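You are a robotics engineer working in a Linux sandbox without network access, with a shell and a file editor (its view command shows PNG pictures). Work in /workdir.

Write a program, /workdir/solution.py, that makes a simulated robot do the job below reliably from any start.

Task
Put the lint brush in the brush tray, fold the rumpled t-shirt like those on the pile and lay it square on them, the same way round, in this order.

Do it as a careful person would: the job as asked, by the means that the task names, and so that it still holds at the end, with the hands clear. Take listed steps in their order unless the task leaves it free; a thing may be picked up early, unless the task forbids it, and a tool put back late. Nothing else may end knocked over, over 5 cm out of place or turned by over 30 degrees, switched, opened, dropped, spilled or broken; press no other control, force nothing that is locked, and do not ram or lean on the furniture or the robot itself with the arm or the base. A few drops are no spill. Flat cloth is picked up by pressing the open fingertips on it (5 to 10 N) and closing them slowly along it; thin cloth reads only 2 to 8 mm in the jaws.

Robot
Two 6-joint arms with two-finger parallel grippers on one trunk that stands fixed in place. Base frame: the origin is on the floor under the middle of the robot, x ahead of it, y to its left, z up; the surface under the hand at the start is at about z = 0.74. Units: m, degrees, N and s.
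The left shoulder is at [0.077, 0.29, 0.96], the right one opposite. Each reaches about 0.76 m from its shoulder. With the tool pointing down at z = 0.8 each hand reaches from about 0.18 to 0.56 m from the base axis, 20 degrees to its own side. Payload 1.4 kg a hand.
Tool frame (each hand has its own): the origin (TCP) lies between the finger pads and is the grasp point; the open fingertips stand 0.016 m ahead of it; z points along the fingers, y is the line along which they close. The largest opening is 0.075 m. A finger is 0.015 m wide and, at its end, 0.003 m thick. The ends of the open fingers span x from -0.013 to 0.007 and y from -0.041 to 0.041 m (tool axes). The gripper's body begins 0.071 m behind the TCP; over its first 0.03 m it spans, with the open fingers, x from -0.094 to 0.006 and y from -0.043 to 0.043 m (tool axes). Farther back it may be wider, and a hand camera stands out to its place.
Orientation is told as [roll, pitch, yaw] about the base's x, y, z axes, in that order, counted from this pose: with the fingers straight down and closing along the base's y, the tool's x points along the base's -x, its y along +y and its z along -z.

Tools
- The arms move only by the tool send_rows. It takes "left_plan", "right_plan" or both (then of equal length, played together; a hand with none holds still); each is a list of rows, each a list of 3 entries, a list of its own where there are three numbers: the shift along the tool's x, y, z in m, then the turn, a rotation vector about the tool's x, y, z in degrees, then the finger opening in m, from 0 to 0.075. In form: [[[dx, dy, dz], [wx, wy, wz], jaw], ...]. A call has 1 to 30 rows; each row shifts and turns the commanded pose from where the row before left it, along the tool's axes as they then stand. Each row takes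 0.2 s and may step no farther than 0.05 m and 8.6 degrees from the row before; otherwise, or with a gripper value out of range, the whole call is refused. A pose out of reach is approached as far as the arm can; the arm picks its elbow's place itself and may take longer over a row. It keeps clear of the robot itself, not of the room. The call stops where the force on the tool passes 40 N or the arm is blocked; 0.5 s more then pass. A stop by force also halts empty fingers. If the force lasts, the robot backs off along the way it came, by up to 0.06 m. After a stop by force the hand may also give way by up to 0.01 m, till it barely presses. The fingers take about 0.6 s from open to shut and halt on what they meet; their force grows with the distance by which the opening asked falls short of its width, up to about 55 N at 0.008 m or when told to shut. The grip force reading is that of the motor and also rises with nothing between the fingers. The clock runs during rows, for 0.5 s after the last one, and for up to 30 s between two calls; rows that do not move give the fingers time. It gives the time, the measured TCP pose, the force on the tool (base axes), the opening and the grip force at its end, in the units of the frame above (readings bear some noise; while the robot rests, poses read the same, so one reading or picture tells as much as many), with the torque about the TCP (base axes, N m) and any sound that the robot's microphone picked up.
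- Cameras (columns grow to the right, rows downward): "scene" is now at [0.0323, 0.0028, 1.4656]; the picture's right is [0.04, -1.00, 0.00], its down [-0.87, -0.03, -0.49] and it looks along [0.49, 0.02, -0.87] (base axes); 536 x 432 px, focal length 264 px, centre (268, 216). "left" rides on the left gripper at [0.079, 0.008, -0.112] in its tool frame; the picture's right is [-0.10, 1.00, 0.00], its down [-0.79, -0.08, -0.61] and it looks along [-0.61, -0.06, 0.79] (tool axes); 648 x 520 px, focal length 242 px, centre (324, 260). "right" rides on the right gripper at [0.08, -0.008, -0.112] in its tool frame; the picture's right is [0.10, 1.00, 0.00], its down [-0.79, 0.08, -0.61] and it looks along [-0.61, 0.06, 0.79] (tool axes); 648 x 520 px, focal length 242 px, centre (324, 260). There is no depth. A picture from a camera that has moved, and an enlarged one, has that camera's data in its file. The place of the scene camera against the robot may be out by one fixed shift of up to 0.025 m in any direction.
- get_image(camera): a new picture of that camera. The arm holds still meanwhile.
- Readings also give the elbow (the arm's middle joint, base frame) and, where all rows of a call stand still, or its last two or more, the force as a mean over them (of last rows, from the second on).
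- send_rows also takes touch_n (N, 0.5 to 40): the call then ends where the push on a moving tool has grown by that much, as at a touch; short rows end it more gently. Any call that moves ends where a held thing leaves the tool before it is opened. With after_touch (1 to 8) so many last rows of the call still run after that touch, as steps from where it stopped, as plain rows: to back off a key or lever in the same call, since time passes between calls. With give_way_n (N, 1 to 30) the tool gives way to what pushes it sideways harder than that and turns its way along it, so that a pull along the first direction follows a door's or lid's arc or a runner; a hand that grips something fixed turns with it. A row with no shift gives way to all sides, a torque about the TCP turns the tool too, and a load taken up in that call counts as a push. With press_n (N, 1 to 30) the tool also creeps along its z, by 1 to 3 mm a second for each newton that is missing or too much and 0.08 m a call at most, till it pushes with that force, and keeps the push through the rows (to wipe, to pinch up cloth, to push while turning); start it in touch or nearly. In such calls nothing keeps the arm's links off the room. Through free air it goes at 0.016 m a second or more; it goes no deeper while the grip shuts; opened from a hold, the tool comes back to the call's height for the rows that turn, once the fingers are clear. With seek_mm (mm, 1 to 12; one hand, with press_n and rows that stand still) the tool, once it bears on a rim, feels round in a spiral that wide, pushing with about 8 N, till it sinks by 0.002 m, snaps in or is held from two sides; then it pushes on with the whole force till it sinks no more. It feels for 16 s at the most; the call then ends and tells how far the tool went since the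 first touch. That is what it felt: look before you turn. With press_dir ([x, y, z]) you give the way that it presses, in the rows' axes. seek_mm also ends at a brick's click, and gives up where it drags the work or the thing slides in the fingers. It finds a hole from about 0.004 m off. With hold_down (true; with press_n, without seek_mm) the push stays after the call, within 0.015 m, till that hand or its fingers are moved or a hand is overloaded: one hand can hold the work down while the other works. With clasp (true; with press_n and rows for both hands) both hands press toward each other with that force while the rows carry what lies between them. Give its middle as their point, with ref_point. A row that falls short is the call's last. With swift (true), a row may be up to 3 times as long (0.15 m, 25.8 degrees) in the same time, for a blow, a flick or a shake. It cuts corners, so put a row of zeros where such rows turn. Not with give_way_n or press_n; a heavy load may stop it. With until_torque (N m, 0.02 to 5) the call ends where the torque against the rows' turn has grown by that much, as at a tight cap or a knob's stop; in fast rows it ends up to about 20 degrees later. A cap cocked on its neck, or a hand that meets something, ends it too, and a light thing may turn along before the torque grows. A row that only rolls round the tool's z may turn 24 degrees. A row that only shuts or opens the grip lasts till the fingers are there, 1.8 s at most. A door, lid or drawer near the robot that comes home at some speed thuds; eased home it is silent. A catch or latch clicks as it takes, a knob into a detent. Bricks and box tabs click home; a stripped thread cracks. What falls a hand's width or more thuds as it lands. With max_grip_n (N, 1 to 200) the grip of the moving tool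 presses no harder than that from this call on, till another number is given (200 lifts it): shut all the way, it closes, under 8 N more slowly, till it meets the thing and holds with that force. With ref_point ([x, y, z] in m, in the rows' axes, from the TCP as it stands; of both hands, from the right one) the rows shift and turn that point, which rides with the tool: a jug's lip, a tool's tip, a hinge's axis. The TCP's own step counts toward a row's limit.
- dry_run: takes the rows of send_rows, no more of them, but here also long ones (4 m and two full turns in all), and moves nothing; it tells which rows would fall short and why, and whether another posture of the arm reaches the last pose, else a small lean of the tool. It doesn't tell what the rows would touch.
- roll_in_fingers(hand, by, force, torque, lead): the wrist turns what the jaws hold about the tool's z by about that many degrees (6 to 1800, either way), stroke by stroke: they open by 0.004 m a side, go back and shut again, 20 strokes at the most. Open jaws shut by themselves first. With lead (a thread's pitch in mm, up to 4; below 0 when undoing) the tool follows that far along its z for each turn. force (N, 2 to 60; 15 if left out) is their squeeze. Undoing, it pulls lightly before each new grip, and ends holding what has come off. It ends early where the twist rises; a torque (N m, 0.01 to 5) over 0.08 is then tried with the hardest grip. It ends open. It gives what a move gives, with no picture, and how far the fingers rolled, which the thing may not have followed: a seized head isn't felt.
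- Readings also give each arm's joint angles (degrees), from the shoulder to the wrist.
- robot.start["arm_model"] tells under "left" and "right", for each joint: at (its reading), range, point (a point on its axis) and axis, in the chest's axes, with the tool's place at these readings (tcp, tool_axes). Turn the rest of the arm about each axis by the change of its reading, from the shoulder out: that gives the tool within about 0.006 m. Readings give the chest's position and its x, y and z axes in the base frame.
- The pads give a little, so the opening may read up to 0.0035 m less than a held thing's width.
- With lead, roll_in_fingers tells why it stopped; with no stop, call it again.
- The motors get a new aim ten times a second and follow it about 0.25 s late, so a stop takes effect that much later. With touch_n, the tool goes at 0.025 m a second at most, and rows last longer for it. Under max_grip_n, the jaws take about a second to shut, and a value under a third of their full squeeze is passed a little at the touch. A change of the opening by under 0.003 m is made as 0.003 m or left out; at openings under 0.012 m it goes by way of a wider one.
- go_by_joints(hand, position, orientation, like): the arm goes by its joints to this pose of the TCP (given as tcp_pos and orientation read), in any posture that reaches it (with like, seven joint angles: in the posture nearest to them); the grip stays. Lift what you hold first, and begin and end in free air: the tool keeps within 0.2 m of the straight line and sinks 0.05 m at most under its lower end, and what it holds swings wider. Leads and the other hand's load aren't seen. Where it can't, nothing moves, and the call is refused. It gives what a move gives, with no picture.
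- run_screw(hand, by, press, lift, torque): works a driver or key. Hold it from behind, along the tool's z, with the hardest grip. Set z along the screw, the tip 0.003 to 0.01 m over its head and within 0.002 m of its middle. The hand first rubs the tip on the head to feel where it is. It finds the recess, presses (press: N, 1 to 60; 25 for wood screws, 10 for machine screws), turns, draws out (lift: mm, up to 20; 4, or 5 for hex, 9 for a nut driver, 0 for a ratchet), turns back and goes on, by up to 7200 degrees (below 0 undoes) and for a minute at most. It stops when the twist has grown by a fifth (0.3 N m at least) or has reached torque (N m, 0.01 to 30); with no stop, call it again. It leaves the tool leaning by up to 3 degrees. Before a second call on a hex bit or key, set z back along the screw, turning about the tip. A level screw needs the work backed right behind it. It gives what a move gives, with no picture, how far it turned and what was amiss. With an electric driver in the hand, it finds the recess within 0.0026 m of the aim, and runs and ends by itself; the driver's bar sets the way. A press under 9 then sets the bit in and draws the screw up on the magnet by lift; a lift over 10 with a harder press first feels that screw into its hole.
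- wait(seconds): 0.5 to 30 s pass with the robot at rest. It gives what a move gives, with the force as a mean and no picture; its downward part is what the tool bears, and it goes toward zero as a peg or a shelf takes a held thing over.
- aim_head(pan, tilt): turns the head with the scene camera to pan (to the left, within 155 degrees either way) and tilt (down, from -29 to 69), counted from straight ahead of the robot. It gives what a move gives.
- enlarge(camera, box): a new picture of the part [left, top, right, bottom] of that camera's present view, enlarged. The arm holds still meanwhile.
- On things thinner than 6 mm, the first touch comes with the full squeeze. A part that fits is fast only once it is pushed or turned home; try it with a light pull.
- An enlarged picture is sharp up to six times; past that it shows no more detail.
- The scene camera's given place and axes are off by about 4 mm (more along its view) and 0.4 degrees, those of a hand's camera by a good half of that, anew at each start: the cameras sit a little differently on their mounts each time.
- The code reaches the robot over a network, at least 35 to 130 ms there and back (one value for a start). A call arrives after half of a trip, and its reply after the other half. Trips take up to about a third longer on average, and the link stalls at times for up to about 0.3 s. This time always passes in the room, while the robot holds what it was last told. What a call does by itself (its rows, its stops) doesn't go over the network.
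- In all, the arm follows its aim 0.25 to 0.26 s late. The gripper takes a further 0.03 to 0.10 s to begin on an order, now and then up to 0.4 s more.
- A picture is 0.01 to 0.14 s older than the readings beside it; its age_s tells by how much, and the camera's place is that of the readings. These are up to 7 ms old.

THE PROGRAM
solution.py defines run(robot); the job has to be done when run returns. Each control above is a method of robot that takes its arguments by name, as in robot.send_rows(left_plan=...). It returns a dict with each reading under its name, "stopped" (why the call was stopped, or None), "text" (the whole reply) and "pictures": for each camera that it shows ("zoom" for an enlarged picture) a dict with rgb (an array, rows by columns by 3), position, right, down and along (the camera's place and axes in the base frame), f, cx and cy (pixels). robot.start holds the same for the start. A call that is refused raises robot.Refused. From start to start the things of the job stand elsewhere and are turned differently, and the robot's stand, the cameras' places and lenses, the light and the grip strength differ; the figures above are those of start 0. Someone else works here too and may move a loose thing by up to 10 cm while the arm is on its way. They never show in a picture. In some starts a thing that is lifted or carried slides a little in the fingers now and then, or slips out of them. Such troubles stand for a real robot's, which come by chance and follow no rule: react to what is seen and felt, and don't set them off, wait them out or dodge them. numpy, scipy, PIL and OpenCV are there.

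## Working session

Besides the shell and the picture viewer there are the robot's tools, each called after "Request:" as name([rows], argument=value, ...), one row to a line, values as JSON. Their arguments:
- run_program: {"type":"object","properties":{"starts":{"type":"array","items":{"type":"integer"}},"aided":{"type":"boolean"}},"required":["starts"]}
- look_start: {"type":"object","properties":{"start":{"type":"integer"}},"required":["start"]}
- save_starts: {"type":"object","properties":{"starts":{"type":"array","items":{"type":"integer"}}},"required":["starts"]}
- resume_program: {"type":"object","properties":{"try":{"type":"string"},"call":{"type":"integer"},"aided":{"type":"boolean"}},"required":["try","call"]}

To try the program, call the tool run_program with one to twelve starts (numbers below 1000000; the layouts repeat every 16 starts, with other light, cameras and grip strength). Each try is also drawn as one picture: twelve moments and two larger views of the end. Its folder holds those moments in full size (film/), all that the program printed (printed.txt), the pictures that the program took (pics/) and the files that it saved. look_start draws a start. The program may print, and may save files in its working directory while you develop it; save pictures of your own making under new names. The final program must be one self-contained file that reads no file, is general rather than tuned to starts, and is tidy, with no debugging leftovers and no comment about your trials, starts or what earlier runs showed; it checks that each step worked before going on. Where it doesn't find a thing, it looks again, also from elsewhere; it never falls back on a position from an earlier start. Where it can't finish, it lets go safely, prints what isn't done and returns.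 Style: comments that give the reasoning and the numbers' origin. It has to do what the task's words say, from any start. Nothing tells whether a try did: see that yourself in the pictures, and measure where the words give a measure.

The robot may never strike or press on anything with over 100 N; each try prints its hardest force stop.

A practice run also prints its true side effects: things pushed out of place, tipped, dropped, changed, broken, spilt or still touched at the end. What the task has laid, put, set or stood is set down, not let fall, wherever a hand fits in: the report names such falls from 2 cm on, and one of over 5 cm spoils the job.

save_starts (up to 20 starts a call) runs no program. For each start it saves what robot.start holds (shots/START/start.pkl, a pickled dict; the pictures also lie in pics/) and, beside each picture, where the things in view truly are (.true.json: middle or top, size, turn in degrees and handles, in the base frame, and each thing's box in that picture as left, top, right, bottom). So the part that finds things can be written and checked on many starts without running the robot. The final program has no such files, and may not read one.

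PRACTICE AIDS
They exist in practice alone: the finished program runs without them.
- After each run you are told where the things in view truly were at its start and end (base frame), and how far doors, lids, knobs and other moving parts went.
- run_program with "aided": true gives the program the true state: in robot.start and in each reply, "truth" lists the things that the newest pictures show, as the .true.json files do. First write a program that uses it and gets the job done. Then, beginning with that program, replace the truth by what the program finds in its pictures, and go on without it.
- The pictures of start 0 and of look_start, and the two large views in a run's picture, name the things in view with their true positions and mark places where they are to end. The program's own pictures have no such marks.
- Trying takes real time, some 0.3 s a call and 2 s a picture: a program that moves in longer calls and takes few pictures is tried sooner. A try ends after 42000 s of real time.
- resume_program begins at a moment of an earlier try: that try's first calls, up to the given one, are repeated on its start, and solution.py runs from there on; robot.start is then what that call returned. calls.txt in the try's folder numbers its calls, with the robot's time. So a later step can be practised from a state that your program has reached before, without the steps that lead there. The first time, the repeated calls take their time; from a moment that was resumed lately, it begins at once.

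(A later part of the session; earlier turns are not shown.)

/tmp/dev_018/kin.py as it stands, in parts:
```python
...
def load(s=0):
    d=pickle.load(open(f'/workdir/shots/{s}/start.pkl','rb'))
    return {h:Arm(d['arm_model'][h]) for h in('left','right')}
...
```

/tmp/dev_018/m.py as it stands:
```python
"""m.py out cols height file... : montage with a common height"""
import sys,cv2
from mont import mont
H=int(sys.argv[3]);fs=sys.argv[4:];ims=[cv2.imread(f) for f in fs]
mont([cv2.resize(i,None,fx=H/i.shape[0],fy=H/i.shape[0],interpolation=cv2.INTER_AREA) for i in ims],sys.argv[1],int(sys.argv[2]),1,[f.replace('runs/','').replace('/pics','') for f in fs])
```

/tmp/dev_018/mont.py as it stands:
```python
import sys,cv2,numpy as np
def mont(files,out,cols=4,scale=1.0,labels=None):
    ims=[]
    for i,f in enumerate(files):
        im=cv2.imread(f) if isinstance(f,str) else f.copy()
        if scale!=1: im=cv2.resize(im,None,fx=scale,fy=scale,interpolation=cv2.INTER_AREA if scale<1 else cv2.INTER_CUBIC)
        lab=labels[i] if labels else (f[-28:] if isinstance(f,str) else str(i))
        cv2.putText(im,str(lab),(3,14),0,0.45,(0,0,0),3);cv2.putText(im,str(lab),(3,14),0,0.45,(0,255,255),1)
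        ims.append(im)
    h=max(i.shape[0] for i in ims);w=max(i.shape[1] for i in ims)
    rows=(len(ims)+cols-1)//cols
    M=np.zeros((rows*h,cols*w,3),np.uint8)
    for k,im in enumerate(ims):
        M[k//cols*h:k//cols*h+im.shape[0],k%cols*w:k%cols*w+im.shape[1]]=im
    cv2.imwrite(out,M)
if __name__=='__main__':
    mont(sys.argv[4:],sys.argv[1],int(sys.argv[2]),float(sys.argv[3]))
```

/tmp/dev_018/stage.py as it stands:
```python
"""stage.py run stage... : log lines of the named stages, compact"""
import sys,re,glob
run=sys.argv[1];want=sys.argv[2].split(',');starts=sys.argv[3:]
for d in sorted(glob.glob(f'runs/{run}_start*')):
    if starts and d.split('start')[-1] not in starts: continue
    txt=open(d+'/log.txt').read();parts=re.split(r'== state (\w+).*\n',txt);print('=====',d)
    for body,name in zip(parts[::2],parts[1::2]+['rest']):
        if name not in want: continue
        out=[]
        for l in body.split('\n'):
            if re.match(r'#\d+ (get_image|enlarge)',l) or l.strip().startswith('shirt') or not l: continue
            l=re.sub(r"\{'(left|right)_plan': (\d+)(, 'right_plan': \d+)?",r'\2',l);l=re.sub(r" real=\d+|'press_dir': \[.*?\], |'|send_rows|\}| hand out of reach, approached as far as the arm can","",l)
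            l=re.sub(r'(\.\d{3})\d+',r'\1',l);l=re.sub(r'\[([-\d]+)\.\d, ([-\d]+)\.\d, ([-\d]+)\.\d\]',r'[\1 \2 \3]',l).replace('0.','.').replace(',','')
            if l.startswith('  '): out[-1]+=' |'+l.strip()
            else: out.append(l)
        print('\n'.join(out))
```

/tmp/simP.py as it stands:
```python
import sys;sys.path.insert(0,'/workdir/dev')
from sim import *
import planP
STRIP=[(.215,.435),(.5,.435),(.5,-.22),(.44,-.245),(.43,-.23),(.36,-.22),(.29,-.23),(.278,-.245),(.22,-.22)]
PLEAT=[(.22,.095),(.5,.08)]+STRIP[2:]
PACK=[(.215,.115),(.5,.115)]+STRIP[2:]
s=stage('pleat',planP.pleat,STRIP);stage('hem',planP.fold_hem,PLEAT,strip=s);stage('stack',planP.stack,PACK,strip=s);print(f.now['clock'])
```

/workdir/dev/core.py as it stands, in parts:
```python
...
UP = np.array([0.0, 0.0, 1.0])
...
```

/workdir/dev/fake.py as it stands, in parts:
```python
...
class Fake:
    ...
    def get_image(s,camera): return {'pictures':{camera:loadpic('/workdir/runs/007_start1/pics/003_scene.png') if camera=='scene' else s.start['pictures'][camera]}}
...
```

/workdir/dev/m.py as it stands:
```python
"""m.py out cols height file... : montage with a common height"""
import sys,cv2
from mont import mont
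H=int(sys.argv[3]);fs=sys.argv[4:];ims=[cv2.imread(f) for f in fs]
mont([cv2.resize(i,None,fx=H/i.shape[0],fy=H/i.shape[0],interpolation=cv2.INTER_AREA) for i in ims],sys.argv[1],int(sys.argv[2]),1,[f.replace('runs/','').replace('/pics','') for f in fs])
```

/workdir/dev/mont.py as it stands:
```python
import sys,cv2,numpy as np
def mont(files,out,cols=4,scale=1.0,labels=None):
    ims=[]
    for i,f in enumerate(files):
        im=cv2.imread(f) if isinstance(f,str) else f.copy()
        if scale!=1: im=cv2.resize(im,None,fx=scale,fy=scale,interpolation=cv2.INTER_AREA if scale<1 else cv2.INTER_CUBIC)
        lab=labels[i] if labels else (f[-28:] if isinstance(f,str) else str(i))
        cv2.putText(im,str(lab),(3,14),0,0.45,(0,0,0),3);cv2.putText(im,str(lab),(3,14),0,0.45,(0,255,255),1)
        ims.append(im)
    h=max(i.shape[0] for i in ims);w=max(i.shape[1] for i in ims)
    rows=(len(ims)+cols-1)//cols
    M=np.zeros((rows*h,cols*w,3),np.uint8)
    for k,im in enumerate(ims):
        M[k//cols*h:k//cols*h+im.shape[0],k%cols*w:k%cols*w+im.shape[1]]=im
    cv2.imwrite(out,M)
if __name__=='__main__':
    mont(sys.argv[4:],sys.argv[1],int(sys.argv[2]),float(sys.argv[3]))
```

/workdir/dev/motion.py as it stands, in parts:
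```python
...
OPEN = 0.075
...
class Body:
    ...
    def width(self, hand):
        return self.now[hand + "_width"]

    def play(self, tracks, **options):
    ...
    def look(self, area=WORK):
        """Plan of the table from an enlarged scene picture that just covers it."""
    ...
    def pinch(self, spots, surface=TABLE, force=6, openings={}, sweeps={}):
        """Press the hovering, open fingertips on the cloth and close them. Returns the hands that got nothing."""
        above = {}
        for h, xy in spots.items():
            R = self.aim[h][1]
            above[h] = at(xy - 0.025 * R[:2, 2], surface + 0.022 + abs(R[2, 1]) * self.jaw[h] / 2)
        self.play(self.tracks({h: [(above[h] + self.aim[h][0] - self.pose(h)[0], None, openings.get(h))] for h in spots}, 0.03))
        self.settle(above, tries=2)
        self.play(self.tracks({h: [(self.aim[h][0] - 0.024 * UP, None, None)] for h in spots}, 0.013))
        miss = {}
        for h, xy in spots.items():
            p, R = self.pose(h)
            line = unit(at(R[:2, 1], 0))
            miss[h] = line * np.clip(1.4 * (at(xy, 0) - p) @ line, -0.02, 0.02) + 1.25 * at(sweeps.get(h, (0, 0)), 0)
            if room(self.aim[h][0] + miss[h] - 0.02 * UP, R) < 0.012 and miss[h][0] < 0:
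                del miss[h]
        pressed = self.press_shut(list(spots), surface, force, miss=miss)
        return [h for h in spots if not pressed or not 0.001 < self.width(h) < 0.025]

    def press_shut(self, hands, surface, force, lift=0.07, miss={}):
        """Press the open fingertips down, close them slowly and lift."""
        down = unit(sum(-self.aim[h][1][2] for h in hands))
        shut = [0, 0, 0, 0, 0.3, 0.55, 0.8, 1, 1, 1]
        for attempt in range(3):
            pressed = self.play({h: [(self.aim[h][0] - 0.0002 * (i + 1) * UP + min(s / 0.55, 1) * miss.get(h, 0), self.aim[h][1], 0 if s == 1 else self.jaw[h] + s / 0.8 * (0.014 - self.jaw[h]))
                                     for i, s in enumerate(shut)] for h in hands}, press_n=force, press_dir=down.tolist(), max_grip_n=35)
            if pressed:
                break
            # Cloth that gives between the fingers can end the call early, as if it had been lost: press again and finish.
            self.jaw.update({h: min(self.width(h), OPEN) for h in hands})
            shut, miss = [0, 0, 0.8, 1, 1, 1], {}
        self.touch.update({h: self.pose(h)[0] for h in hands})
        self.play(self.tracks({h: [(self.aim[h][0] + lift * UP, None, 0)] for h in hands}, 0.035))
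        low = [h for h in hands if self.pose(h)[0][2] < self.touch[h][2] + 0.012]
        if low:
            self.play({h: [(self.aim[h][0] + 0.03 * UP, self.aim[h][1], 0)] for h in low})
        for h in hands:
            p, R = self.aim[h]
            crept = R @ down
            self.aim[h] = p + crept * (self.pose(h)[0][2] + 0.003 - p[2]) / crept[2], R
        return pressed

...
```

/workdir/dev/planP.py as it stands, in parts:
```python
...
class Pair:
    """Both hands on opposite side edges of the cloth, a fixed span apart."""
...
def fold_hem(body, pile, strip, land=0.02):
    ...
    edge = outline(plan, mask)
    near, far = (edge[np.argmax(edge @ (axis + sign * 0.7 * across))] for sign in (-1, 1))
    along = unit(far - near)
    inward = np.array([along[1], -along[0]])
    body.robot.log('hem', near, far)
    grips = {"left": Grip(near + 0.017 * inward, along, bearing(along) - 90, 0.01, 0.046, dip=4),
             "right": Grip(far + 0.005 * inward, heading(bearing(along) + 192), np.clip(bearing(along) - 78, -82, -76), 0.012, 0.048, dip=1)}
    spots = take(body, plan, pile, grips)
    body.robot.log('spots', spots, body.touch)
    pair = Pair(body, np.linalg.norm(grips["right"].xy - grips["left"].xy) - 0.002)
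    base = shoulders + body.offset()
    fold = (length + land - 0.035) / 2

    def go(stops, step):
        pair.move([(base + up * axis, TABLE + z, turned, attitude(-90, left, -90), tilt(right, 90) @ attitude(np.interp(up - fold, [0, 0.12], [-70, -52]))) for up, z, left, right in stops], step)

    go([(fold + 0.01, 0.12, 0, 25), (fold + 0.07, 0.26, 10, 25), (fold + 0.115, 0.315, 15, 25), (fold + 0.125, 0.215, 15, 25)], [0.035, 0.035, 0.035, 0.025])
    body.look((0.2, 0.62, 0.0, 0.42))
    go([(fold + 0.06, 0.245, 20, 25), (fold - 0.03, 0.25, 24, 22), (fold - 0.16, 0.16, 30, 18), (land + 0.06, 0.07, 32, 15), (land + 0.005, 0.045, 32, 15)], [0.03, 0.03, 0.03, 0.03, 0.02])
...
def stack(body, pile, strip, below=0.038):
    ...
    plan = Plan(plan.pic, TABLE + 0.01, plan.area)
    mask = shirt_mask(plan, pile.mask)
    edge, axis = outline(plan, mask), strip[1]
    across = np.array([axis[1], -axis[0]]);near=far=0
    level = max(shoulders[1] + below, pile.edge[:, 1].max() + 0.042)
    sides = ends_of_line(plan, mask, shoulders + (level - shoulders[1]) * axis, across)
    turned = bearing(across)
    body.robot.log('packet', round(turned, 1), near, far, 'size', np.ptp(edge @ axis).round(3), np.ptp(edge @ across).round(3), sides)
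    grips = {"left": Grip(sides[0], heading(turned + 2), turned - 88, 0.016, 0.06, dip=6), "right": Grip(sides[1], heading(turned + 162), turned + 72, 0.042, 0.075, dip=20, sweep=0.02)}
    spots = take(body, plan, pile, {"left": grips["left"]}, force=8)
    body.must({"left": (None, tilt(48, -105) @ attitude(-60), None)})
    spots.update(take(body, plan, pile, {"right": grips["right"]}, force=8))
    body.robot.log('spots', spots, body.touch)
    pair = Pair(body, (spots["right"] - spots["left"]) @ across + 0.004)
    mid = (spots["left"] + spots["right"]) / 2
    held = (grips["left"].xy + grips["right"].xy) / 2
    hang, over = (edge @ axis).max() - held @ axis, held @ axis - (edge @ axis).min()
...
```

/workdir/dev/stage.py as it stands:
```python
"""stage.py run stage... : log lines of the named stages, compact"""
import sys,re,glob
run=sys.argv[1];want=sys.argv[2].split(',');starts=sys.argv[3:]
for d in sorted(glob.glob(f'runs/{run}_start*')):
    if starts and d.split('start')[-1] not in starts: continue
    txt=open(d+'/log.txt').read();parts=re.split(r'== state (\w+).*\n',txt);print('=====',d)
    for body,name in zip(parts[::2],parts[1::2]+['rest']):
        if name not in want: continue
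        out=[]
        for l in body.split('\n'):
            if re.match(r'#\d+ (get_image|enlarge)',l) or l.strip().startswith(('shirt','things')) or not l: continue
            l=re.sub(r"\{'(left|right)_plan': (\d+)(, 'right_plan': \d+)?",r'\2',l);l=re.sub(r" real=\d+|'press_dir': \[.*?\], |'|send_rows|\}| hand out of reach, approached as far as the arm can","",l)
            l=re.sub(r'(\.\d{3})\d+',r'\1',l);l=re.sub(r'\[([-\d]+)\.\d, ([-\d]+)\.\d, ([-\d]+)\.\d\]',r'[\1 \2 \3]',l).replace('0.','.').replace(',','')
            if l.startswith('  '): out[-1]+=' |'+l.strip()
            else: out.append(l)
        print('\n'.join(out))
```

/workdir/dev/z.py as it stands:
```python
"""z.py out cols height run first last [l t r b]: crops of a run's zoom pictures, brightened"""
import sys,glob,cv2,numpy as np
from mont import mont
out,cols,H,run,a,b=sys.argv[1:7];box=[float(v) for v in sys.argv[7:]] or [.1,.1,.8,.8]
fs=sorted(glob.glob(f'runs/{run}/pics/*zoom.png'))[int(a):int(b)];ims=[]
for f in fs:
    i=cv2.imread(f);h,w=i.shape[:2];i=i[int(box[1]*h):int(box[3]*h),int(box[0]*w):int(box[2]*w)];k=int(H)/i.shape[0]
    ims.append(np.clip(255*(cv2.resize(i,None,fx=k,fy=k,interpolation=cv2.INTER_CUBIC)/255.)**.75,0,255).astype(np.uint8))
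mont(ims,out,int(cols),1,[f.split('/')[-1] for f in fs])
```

```bash
cd /workdir; python3 dev/stage.py 042 done,rest | cut -c1-230 | sed -n '10,22p'; P=runs/042_start0/pics; ls $P/*.png | tr '\n' ' '; python3 dev/m.py view/a.png 3 420 $(ls $P/*.png | sed -n '5,9p;11p' )
```

```text
#9  7 t=297.9 |l [.250 -.167 .784] [-35 -31 -49] F [5 -7 -2] w .007 g 31.6
#10  26 t=303.7 |r [.503 -.178 .817] [21 -19 66] F [-9 -2 -0] w .075 g .0
sight right [ .489 -.156] [-.017 -.013] .005
#12  2 t=304.7 |r [.500 -.187 .790] [21 -19 66] F [-3 0 1] w .075 g .1
#13  1 t=305.4 |r [.498 -.192 .786] [21 -19 66] F [3 1 0] w .075 g .1
#14  2 t=306.4 |r [.502 -.192 .768] [20 -19 66] F [-1 0 1] w .075 g .1
#15  10 press_n: 8 max_grip_n: 35 t=31.1 STOP stopped in row 7 (right hand): the held thing left the tool; the commanded pose is now the measured one |r [.477 -.181 .763] [18 -22 66] F [2 -0 1] w .013 g .8
#16  6 press_n: 8 max_grip_n: 35 t=313.5 |r [.480 -.180 .759] [18 -22 66] F [-7 -2 9] w .004 g 34.6
#17  2 t=314.5 |r [.473 -.182 .790] [20 -21 65] F [-6 -0 -0] w .003 g 33.9
spots {left: array([ .241  -.183]) right: array([ .471 -.169]) {left: array([ .253 -.185    .747]) right: array([ .478 -.173  .745])
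carry .233 .225 .093 [ .217 -.399] [ .426 -.399]
#18  8 t=316.7 |l [.24 -.075 .949] [-44 -64 -41] F [2 -5 -2] w .007 g 31.1 |r [.462 -.085 .960] [-6 -17 51] F [1 -0 -2] w .003 g 33.1
#20  13 t=319.9 |l [.239 -.022 1.044] [-71 -50 -13] F [-1 4 -1] w .007 g 31.6 |r [.461 -.078 1.056] [32 -2 -31] F [8 2 4] w .003 g 31.6
runs/042_start0/pics/199_zoom.png runs/042_start0/pics/200_zoom.png runs/042_start0/pics/202_left.png runs/042_start0/pics/211_right.png runs/042_start0/pics/220_zoom.png runs/042_start0/pics/222_scene.png runs/042_start0/pics/224_scene.png runs/042_start0/pics/225_right.png runs/042_start0/pics/227_scene.png runs/042_start0/pics/230_zoom.png runs/042_start0/pics/235_zoom.png runs/042_start0/pics/236_zoom.png 
```

View /workdir/view/a.png

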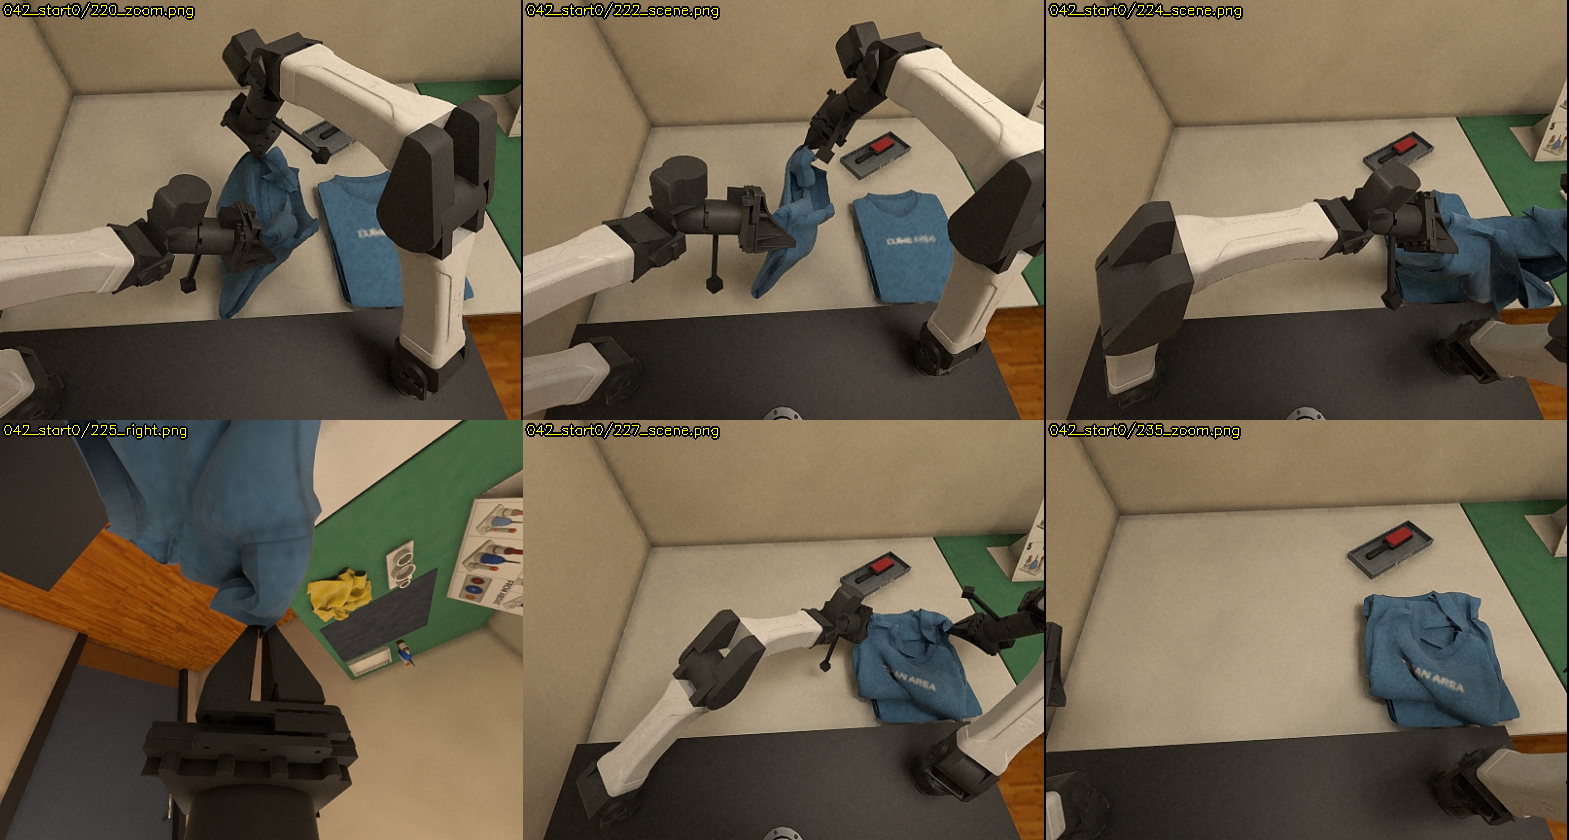

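```bash
cd /workdir; P=runs/042_start0/pics; python3 - <<'E'
import cv2,numpy as np
P='/workdir/runs/042_start0/pics/'
def crop(f,b,H=560):
    i=cv2.imread(P+f);h,w=i.shape[:2];i=i[int(b[1]*h):int(b[3]*h),int(b[0]*w):int(b[2]*w)];k=H/i.shape[0]
    return np.clip(255*(cv2.resize(i,None,fx=k,fy=k,interpolation=cv2.INTER_CUBIC)/255.)**.75,0,255).astype(np.uint8)
cv2.imwrite('/workdir/view/a.png',np.hstack([crop('220_zoom.png',(.35,.25,.75,.8)),crop('224_scene.png',(.6,.35,1,.8)),crop('236_zoom.png',(0.1,0.05,.95,.95))]))
E
```

```text
(no output)
```

View /workdir/view/a.png

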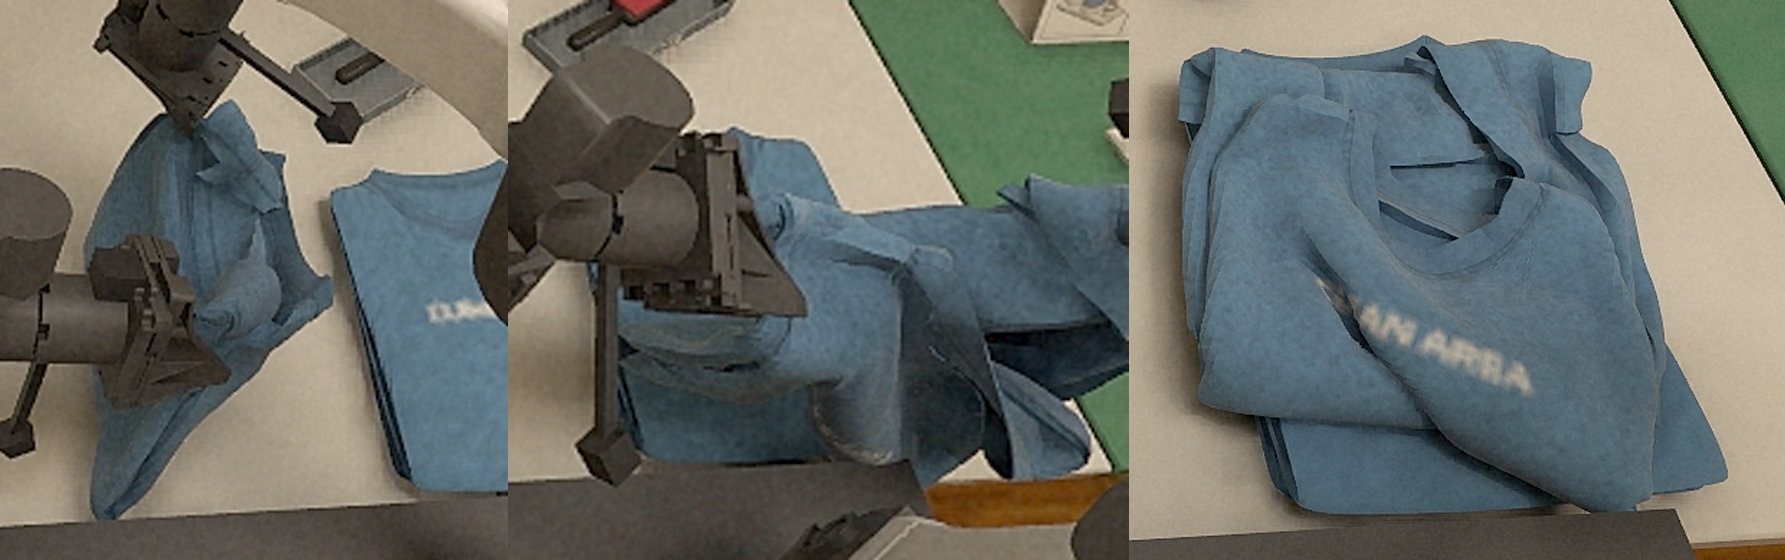

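```bash
cd /workdir; python3 - <<'E'
p='dev/motion.py';s=open(p).read()
a=s.index("        shut = [0, 0, 0, 0, 0.3");b=s.index("        self.touch.update")
s=s[:a]+'''        # Each row: the part of the sideways shift made, and the part of the way to a gap of 14 mm (above 1: shut).
        rows = [(0, 0)] * 4 + ([(0.3, 0), (0.6, 0), (0.8, 0.1), (1, 0.25), (1, 0.4), (1, 0.55), (1, 0.7), (1, 0.85), (1, 1)] if slow else [(0.55, 0.375), (1, 0.69), (1, 1)]) + [(1, 1.1)] * 3
        for attempt in range(3):
            tracks = {}
            for h in hands:
                (p, R), wide = self.aim[h], self.jaw[h] - 0.014
                # The lower finger of a dipped hand would rise off the table as it closes: the hand sinks by as much.
                tracks[h] = [(p + shift * miss.get(h, 0) - (0.0002 * (i + 1) + shut * wide / 2 * abs(R[2, 1])) * UP, R, 0 if shut > 1 else self.jaw[h] - shut * wide)
                             for i, (shift, shut) in enumerate(rows)]
            pressed = self.play(tracks, press_n=force, press_dir=down.tolist(), max_grip_n=35)
            if pressed:
                break
            # Cloth that gives between the fingers can end the call early, as if it had been lost: press again and finish.
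            self.jaw.update({h: min(self.width(h), OPEN) for h in hands})
            rows, miss = [(0, 0)] * 3 + [(0, 1)] + [(0, 1.1)] * 3, {}
'''+s[b:]
s=s.replace("lift=0.07, miss={}):","lift=0.07, miss={}, slow=False):").replace("surface, force, miss=miss)","surface, force, miss=miss, slow=any(np.any(v) for v in sweeps.values()))")
open(p,'w').write(s)
p='dev/planP.py';s=open(p).read()
s=s.replace("0.042, 0.075, dip=20, sweep=0.02)","0.045, 0.075, dip=16, sweep=0.022)")
s=s.replace("    body.robot.log('spots', spots, body.touch)\n    pair = Pair(body, (spots","    body.robot.log('spots', spots, body.touch)\n    body.look((0.2, 0.6, -0.3, 0.1));body.robot.get_image(camera='right')\n    pair = Pair(body, (spots")
open(p,'w').write(s)
E
python3 /tmp/simP.py; grep -h shirt runs/036_start0/log.txt runs/039_start0/log.txt | cut -c1-170; python3 dev/z.py view/a.png 3 480 036_start0 2 4 0 .2 .8 .9
```

```text
[ 0.36881494 -0.389617  ] 0.3566902160644531 0.2831850891113281 0.8615261912345886
-- pleat from call 1
CLOSE call 7 0.012 right platform 3 [[0.51, -0.11, 0.79], [0.23, -0.18, 0.79]]
-- hem from call 9
-- stack from call 20
102.8
      shirt [[0.303, 0.423, 0.747], [0.577, 0.425, 0.742], [0.695, -0.097, 0.741], [0.39, -0.119, 0.749]] neck [0.356, -0.233, 0.742] open 0.75 top 0.775 {}
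      shirt [[0.308, 0.423, 0.747], [0.461, 0.428, 0.774], [0.448, -0.138, 0.759], [0.408, -0.114, 0.749]] neck [0.379, -0.23, 0.742] open 0.54 top 0.802 {}
      shirt [[0.307, 0.424, 0.747], [0.422, 0.429, 0.76], [0.445, -0.136, 0.75], [0.409, -0.114, 0.745]] neck [0.379, -0.229, 0.742] open 0.53 top 0.776 {}
      shirt [[0.335, 0.062, 0.747], [0.451, 0.071, 0.756], [0.442, -0.139, 0.749], [0.403, -0.12, 0.745]] neck [0.385, -0.234, 0.742] open 0.26 top 0.816 {}
      shirt [[0.296, 0.164, 1.067], [0.438, 0.169, 1.082], [0.444, -0.138, 0.749], [0.406, -0.115, 0.745]] neck [0.38, -0.232, 0.742] open 0.33 top 1.125 {}
      shirt [[0.293, -0.258, 0.742], [0.458, -0.217, 0.773], [0.446, -0.141, 0.75], [0.409, -0.116, 0.745]] neck [0.376, -0.23, 0.742] open 0.27 top 0.799 {}
      shirt [[0.29, -0.155, 0.91], [0.423, -0.129, 0.891], [0.333, -0.165, 0.757], [0.317, -0.124, 0.765]] neck [0.281, -0.199, 0.837] open 0.19 top 0.955 {}
      shirt [[0.29, -0.084, 1.032], [0.416, -0.099, 1.033], [0.246, -0.121, 0.867], [0.263, -0.086, 0.906]] neck [0.274, -0.129, 0.965] open 0.14 top 1.101 {}
      shirt [[0.247, -0.311, 1.063], [0.217, -0.442, 1.051], [0.17, -0.369, 0.866], [0.2, -0.322, 0.899]] neck [0.216, -0.352, 0.978] open 0.11 top 1.112 {}
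      shirt [[0.476, -0.287, 0.812], [0.436, -0.427, 0.81], [0.249, -0.359, 0.844], [0.289, -0.302, 0.832]] neck [0.375, -0.33, 0.826] open 0.23 top 0.864 {}
      shirt [[0.478, -0.277, 0.795], [0.436, -0.431, 0.805], [0.239, -0.358, 0.836], [0.282, -0.302, 0.83]] neck [0.357, -0.328, 0.816] open 0.24 top 0.863 {}
      shirt [[0.48, -0.287, 0.795], [0.442, -0.44, 0.789], [0.239, -0.358, 0.836], [0.282, -0.302, 0.83]] neck [0.356, -0.328, 0.815] open 0.25 top 0.853 {}
      shirt [[0.48, -0.287, 0.795], [0.442, -0.44, 0.789], [0.239, -0.358, 0.836], [0.282, -0.302, 0.83]] neck [0.356, -0.328, 0.815] open 0.25 top 0.853 {}
      shirt [[0.335, 0.062, 0.747], [0.451, 0.071, 0.756], [0.442, -0.139, 0.749], [0.403, -0.12, 0.745]] neck [0.385, -0.234, 0.742] open 0.26 top 0.816 {}
      shirt [[0.299, 0.24, 0.923], [0.438, 0.233, 0.941], [0.443, -0.137, 0.749], [0.404, -0.117, 0.745]] neck [0.384, -0.234, 0.742] open 0.39 top 0.984 {}
      shirt [[0.314, -0.171, 0.773], [0.443, -0.217, 0.785], [0.443, -0.138, 0.749], [0.404, -0.118, 0.745]] neck [0.384, -0.235, 0.742] open 0.26 top 0.809 {}
      shirt [[0.323, -0.178, 0.774], [0.447, -0.226, 0.782], [0.442, -0.138, 0.749], [0.403, -0.118, 0.745]] neck [0.384, -0.235, 0.742] open 0.26 top 0.794 {}
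      shirt [[0.323, -0.178, 0.774], [0.447, -0.226, 0.782], [0.442, -0.138, 0.749], [0.403, -0.118, 0.745]] neck [0.384, -0.235, 0.742] open 0.26 top 0.794 {}
      shirt [[0.276, -0.092, 0.903], [0.421, -0.157, 0.848], [0.326, -0.171, 0.756], [0.303, -0.134, 0.769]] neck [0.276, -0.217, 0.824] open 0.19 top 0.971 {}
      shirt [[0.265, -0.047, 1.041], [0.412, -0.116, 0.977], [0.28, -0.108, 0.745], [0.238, -0.094, 0.894]] neck [0.289, -0.113, 0.932] open 0.13 top 1.079 {}
      shirt [[0.242, -0.299, 1.025], [0.141, -0.507, 0.999], [0.252, -0.32, 0.796], [0.191, -0.333, 0.895]] neck [0.215, -0.377, 0.953] open 0.09 top 1.088 {}
      shirt [[0.464, -0.264, 0.781], [0.343, -0.479, 0.839], [0.251, -0.322, 0.789], [0.281, -0.312, 0.834]] neck [0.335, -0.352, 0.824] open 0.22 top 0.859 {}
      shirt [[0.466, -0.265, 0.78], [0.343, -0.477, 0.84], [0.25, -0.322, 0.789], [0.278, -0.312, 0.833]] neck [0.33, -0.355, 0.816] open 0.23 top 0.852 {}
      shirt [[0.467, -0.269, 0.78], [0.374, -0.455, 0.839], [0.25, -0.322, 0.789], [0.278, -0.312, 0.833]] neck [0.328, -0.357, 0.814] open 0.24 top 0.849 {}
      shirt [[0.467, -0.269, 0.78], [0.374, -0.455, 0.839], [0.25, -0.322, 0.789], [0.278, -0.312, 0.833]] neck [0.328, -0.357, 0.814] open 0.24 top 0.849 {}
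```

View /workdir/view/a.png

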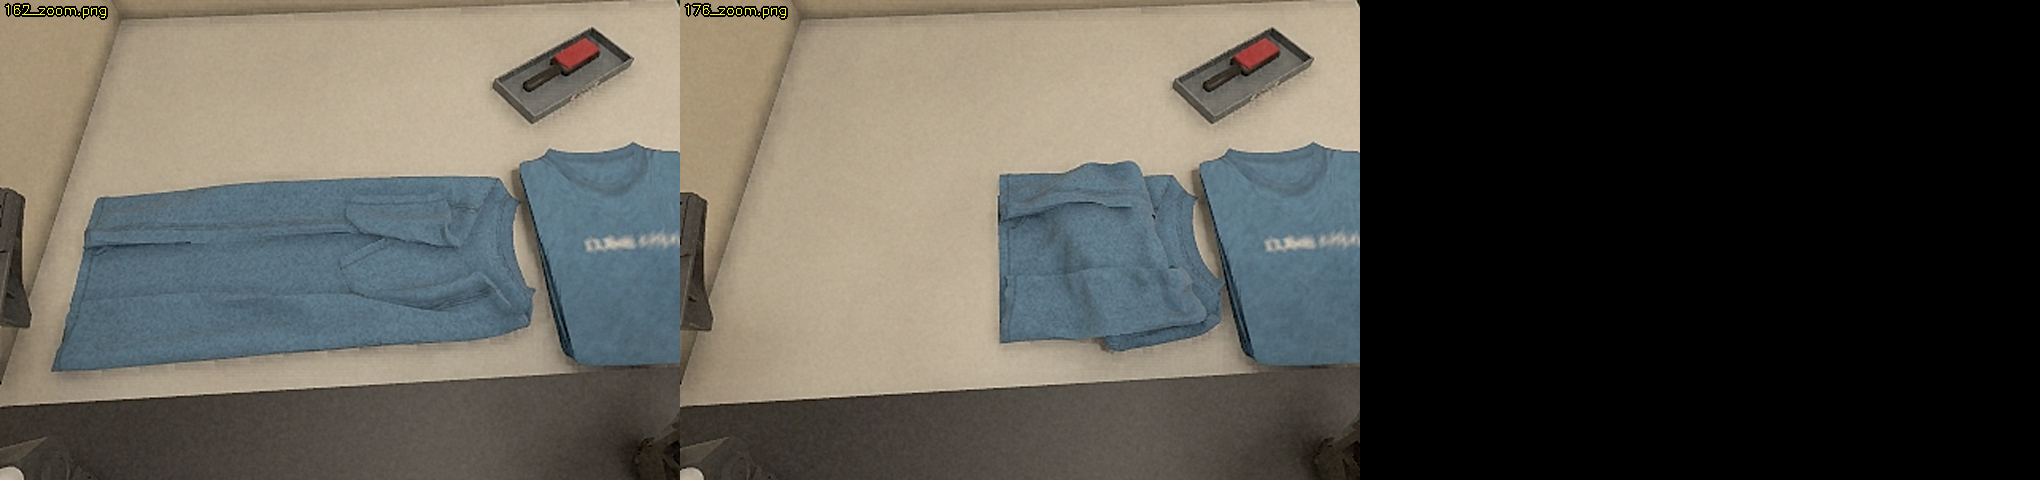

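Request:
resume_program(try="039_start0", call=161, aided=true)

```text
start 0: the program ran to its end; ended at 341 s after 37 calls; force stops 0; side effects: none; picture: runs/043_start0/film.png
truly, at the start (base frame, m): lint brush middle [0.439, 0.333, 0.752], turned -24.0 degrees; brush tray top [0.726, -0.392, 0.744], turned -59.0 degrees; cleanroom t-shirt middle [0.451, -0.041, 0.754], its own corners (two of the hem, then the upper outer ends) [[0.212, 0.164, 0.742], [0.201, -0.19, 0.764], [0.577, -0.237, 0.743], [0.594, 0.231, 0.747]], the middle of its top edge [0.597, -0.049, 0.77], 44% lying open; folded cleanroom t-shirt middle [0.367, -0.396, 0.769], turned -89.0 degrees; folded cleanroom t-shirt middle [0.385, -0.403, 0.749], turned -91.0 degrees
truly, at the end (base frame, m): lint brush middle [0.739, -0.386, 0.756], turned -57.0 degrees; brush tray top [0.726, -0.392, 0.744], turned -59.0 degrees; cleanroom t-shirt middle [0.365, -0.395, 0.799], its own corners (two of the hem, then the upper outer ends) [[0.468, -0.312, 0.781], [0.426, -0.428, 0.832], [0.368, -0.467, 0.784], [0.323, -0.4, 0.786]], the middle of its top edge [0.414, -0.421, 0.811], 22% lying open; folded cleanroom t-shirt middle [0.367, -0.396, 0.769], turned -89.0 degrees; folded cleanroom t-shirt middle [0.385, -0.403, 0.749], turned -91.0 degrees
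```

```bash
cd /workdir; python3 dev/stage.py 043 done,rest | cut -c1-230 | grep -E 'press_n|spots|#1[6-9]|#2[0-1]'; cat > dev/c.py <<'E'
"""c.py run height idx:l,t,r,b ... : brightened crops of a run's pictures (idx counts all its pictures)"""
import sys,glob,cv2,numpy as np
fs=sorted(glob.glob(f'/workdir/runs/{sys.argv[1]}/pics/*.png'));H=int(sys.argv[2]);rows=[[]]
for a in sys.argv[3:]:
    if a=='/': rows.append([]);continue
    k,_,b=a.partition(':');b=[float(v) for v in b.split(',')] if b else [0,0,1,1]
    i=cv2.imread(fs[int(k)]);h,w=i.shape[:2];i=i[int(b[1]*h):int(b[3]*h),int(b[0]*w):int(b[2]*w)];s=H/i.shape[0]
    i=np.clip(255*(cv2.resize(i,None,fx=s,fy=s,interpolation=cv2.INTER_CUBIC if s>1 else cv2.INTER_AREA)/255.)**.75,0,255).astype(np.uint8)
    cv2.putText(i,fs[int(k)].split('/')[-1][:-4],(3,14),0,.45,(0,255,255),1);rows[-1].append(i)
rows=[np.hstack(r) for r in rows];W=max(r.shape[1] for r in rows)
cv2.imwrite('/workdir/view/a.png',np.vstack([np.pad(r,((0,0),(0,W-r.shape[1]),(0,0))) for r in rows]))
E
python3 dev/c.py 043_start0 400 4 6:.35,.25,.75,.8 7:.35,.25,.75,.8 8:.6,.35,1,.8 / 10:.55,.3,1,.8 11:.55,.3,1,.8 -1:.1,.05,.95,.95
```

```text
#7  10 press_n: 8 max_grip_n: 35 t=294.6 |l [.245 -.181 .762] [9 -9 -87] F [-2 6 9] w .008 g 37.3
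#16  16 press_n: 8 max_grip_n: 35 t=31.3 |r [.465 -.163 .761] [14 -16 68] F [4 0 9] w .008 g 12.6
#17  2 t=311.8 |r [.446 -.165 .794] [17 -13 68] F [-0 -0 -2] w .004 g 34.6
spots {left: array([ .239  -.177]) right: array([ .463 -.161 ]) {left: array([ .248  -.184  .746]) right: array([ .462 -.158  .746])
#20  8 t=314.0 |l [.239 -.064 .959] [-48 -63 -37] F [3 -6 -1] w .007 g 35.5 |r [.451 -.075 .954] [-5 -13 52] F [-5 -4 -5] w .004 g 34.7
```

View /workdir/view/a.png

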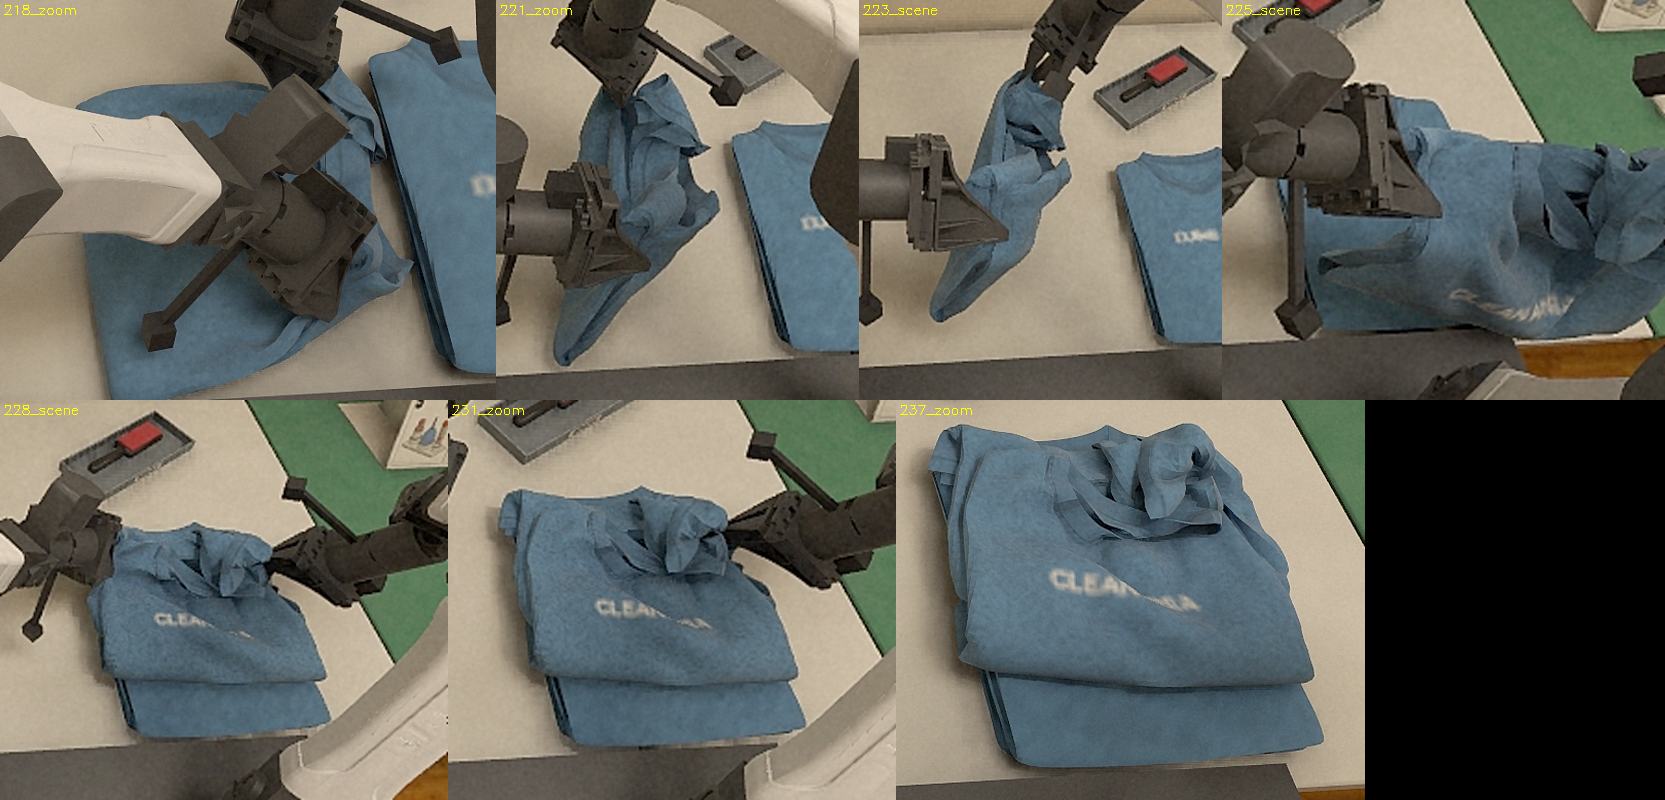

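```bash
cd /workdir; for r in 028 029 030 031 032; do for d in runs/${r}_start*; do echo $d $(grep -o '== state [a-z0-9]*' $d/log.txt | awk '{print $3}' | tr '\n' ' ') $(head -c 150 $d/printed.txt | head -1); done; done; python3 dev/stage.py 031 done | grep -E '=====|press_n|packet' | cut -c1-200;  python3 dev/stage.py 032 done | grep -E '=====|press_n|packet' | cut -c1-200
```

```text
runs/028_start4 Trouble('a pose was out of reach') [' self.must(ways)', ' ~~~~~~~~~^^^^^^', ' File "/workdir/dev/motion.py", line 89, in must']
runs/029_start4 pleat packet (array([ 0.36951141, -0.22270777]), array([-0.0023641 , 0.99999721]), np.float64(0.6610000000000005))
runs/030_start4
runs/031_start0 brush down up flat strip pleat packet done Brush: stopped in row 6 (right hand): the held thing left the tool; the commanded pose is now the measured one
runs/031_start1 brush down up flat strip pleat (array([ 0.37325392, -0.20856356]), array([-0.00314354, 0.99999506]), np.float64(0.6490000000000007))
runs/031_start2 brush down up flat strip pleat packet done (array([ 0.38979656, -0.25247165]), array([-0.03793106, 0.99928036]), np.float64(0.6750000000000004))
runs/031_start3 Brush: the fingers missed the brush's handle
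runs/031_start4 brush down up flat Trouble('a pose was out of reach') [' body.must({h: way[1:] for h, way in ways.items()}, step=0.025)', ' ~~~~~~~~~^^^^^^^^^^^^^^^^^^^^^^^^^^^^^^
runs/031_start5 brush down up Trouble('stopped in row 2 (left hand): the arm was blocked; the commanded pose is now the measured one') [' self.body.must(ways, step=step, rest=re
runs/032_start0 brush down up strip done
runs/032_start1 brush down up strip done
runs/032_start2 brush down up strip done
runs/032_start3 brush down up strip done
runs/032_start4 brush down up strip done
runs/032_start5 brush down up strip done
===== runs/031_start0
packet 93.3 .272 .365 [ .231 -.167] [ .468 -.228]
#169  10 press_n: 6 max_grip_n: 35 t=304.8 |l [.241 -.179 .762] [10 -8 -82] F [-2 8 10] w .005 g 32.1
#178  10 press_n: 6 max_grip_n: 35 t=319.9 |r [.449 -.204 .759] [8 -1 8] F [-2 0 10] w .005 g 34.0
===== runs/031_start1
===== runs/031_start2
packet 87.1 .309 .338 [ .233 -.170] [ .500 -.228]
#162  10 press_n: 6 max_grip_n: 35 t=305.4 |l [.237 -.181 .767] [9 -5 -88] F [0 -0 9] w .005 g 36.2
#169  10 press_n: 6 max_grip_n: 35 t=324.2 |r [.480 -.192 .757] [7 -1 1] F [-1 -0 10] w .005 g 37.9
===== runs/031_start3
===== runs/031_start4
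===== runs/031_start5
===== runs/032_start0
#112  10 press_n: 6 max_grip_n: 35 t=20.3 |l [.569 .110 .761] [-5 -28 -75] F [-4 2 8] w .002 g 34.1 |r [.304 .114 .758] [9 28 -52] F [-1 -5 9] w .004 g 34.6
===== runs/032_start1
#115  10 press_n: 6 max_grip_n: 35 t=21.8 |l [.566 .120 .757] [-5 -30 -74] F [-9 5 7] w .003 g 34.1 |r [.299 .108 .761] [10 28 -52] F [-1 -4 8] w .004 g 31.9
===== runs/032_start2
#114  10 press_n: 6 max_grip_n: 35 t=206.0 |l [.566 .124 .762] [-6 -32 -75] F [0 1 9] w .003 g 37.7 |r [.298 .111 .763] [9 27 -53] F [-1 -4 7] w .003 g 37.8
===== runs/032_start3
#112  10 press_n: 6 max_grip_n: 35 t=218.4 |l [.550 .098 .760] [-4 -28 -76] F [-1 3 11] w .002 g 35.7 |r [.300 .111 .764] [10 28 -52] F [0 -3 9] w .006 g 37.1
===== runs/032_start4
#98  10 press_n: 6 max_grip_n: 35 t=186.3 |l [.557 .119 .760] [-5 -27 -75] F [-5 3 8] w .002 g 31.2 |r [.292 .112 .769] [9 28 -52] F [-0 -4 10] w .004 g 31.3
===== runs/032_start5
#119  10 press_n: 6 max_grip_n: 35 t=206.5 |l [.570 .092 .757] [-5 -30 -73] F [-8 3 7] w .002 g 36.4 |r [.259 .049 .759] [7 28 -53] F [-2 -5 8] w .002 g 36.7
```

```bash
cd /workdir; python3 - <<'E'
import glob,cv2,numpy as np
from pathlib import Path
rows=[]
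for r in ('031_start0','031_start2'):
    fs=sorted(glob.glob(f'runs/{r}/pics/*.png'));print([Path(f).stem for f in fs[-11:]])
    sel=[f for f in fs if 'zoom' in f or 'scene' in f][-6:]
    boxes=[(.3,.25,.9,.85),(.3,.1,.9,.8),(.55,.25,1,.85),(.55,.25,1,.85),(.55,.3,1,.85),(.1,.05,.95,.95)]
    row=[]
    for f,b in zip(sel,boxes):
        if f==sel[4]: continue
        i=cv2.imread(f);h,w=i.shape[:2];i=i[int(b[1]*h):int(b[3]*h),int(b[0]*w):int(b[2]*w)];s=340/i.shape[0]
        row.append(np.clip(255*(cv2.resize(i,None,fx=s,fy=s,interpolation=cv2.INTER_CUBIC)/255.)**.75,0,255).astype(np.uint8))
    rows.append(np.hstack(row))
W=max(r.shape[1] for r in rows);cv2.imwrite('view/a.png',np.vstack([np.pad(r,((0,0),(0,W-r.shape[1]),(0,0))) for r in rows]))
E
```

```text
['192_scene', '197_zoom', '199_left', '207_right', '215_scene', '217_scene', '218_right', '220_scene', '221_right', '225_zoom', '226_zoom']
['183_scene', '187_zoom', '190_left', '197_right', '204_scene', '206_scene', '207_right', '209_scene', '210_right', '214_zoom', '215_zoom']
```

View /workdir/view/a.png

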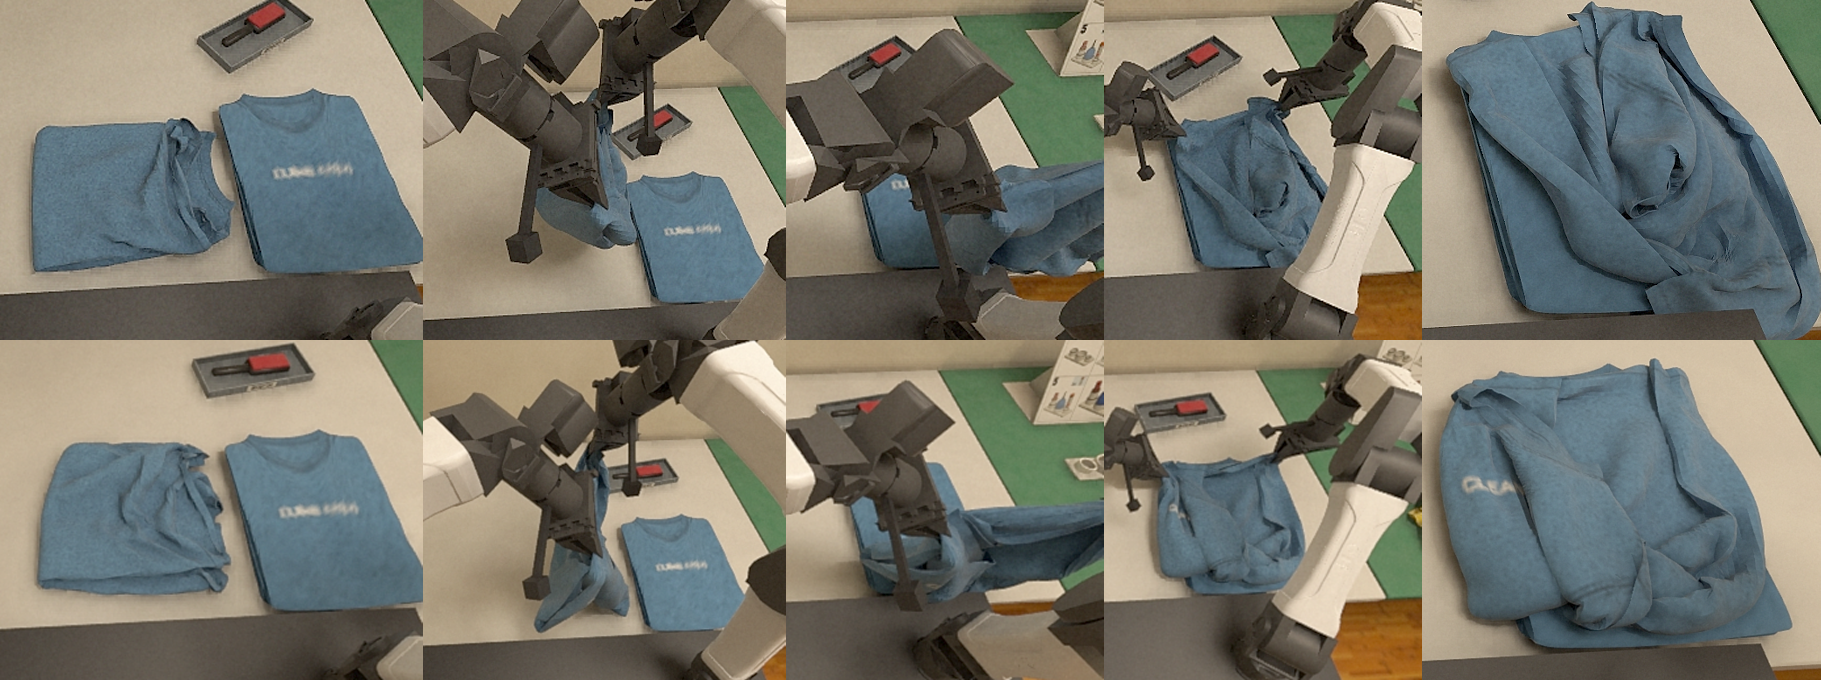

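```bash
cd /workdir; python3 dev/c.py 043_start0 430 3:.15,.1,.85,.85 5:.15,.1,.85,.85 9:.15,.1,.85,.85 1:.15,.1,.9,.9; python3 - <<'E'
import json,glob
t=json.load(open(glob.glob('/workdir/shots/0/pics/*scene.true.json')[0]))
for k in (t if isinstance(t,list) else t.get('things',t)):
    if 'shirt' in k['name']: print(k)
E
```

```text
{'name': 'cleanroom t-shirt', 'centre': [0.451, -0.041, 0.754], 'corners': [[0.212, 0.164, 0.742], [0.196, -0.188, 0.774], [0.568, -0.246, 0.744], [0.594, 0.231, 0.747]], 'top_z': 0.792, 'own_corners': [[0.212, 0.164, 0.742], [0.201, -0.19, 0.764], [0.577, -0.237, 0.743], [0.594, 0.231, 0.747]], 'lies_open': 0.44, 'neck': [0.597, -0.049, 0.77], 'box': [206, 162, 351, 294]}
{'name': 'folded cleanroom t-shirt', 'centre': [0.367, -0.396, 0.769], 'size': [0.286, 0.372, 0.02], 'yaw': -89.0, 'tilt': 0, 'foot_top_z': [0.76, 0.779], 'box': [356, 184, 484, 301]}
{'name': 'folded cleanroom t-shirt', 'centre': [0.385, -0.403, 0.749], 'size': [0.286, 0.372, 0.02], 'yaw': -91.0, 'tilt': 0, 'foot_top_z': [0.736, 0.762], 'box': [360, 222, 477, 301]}
```

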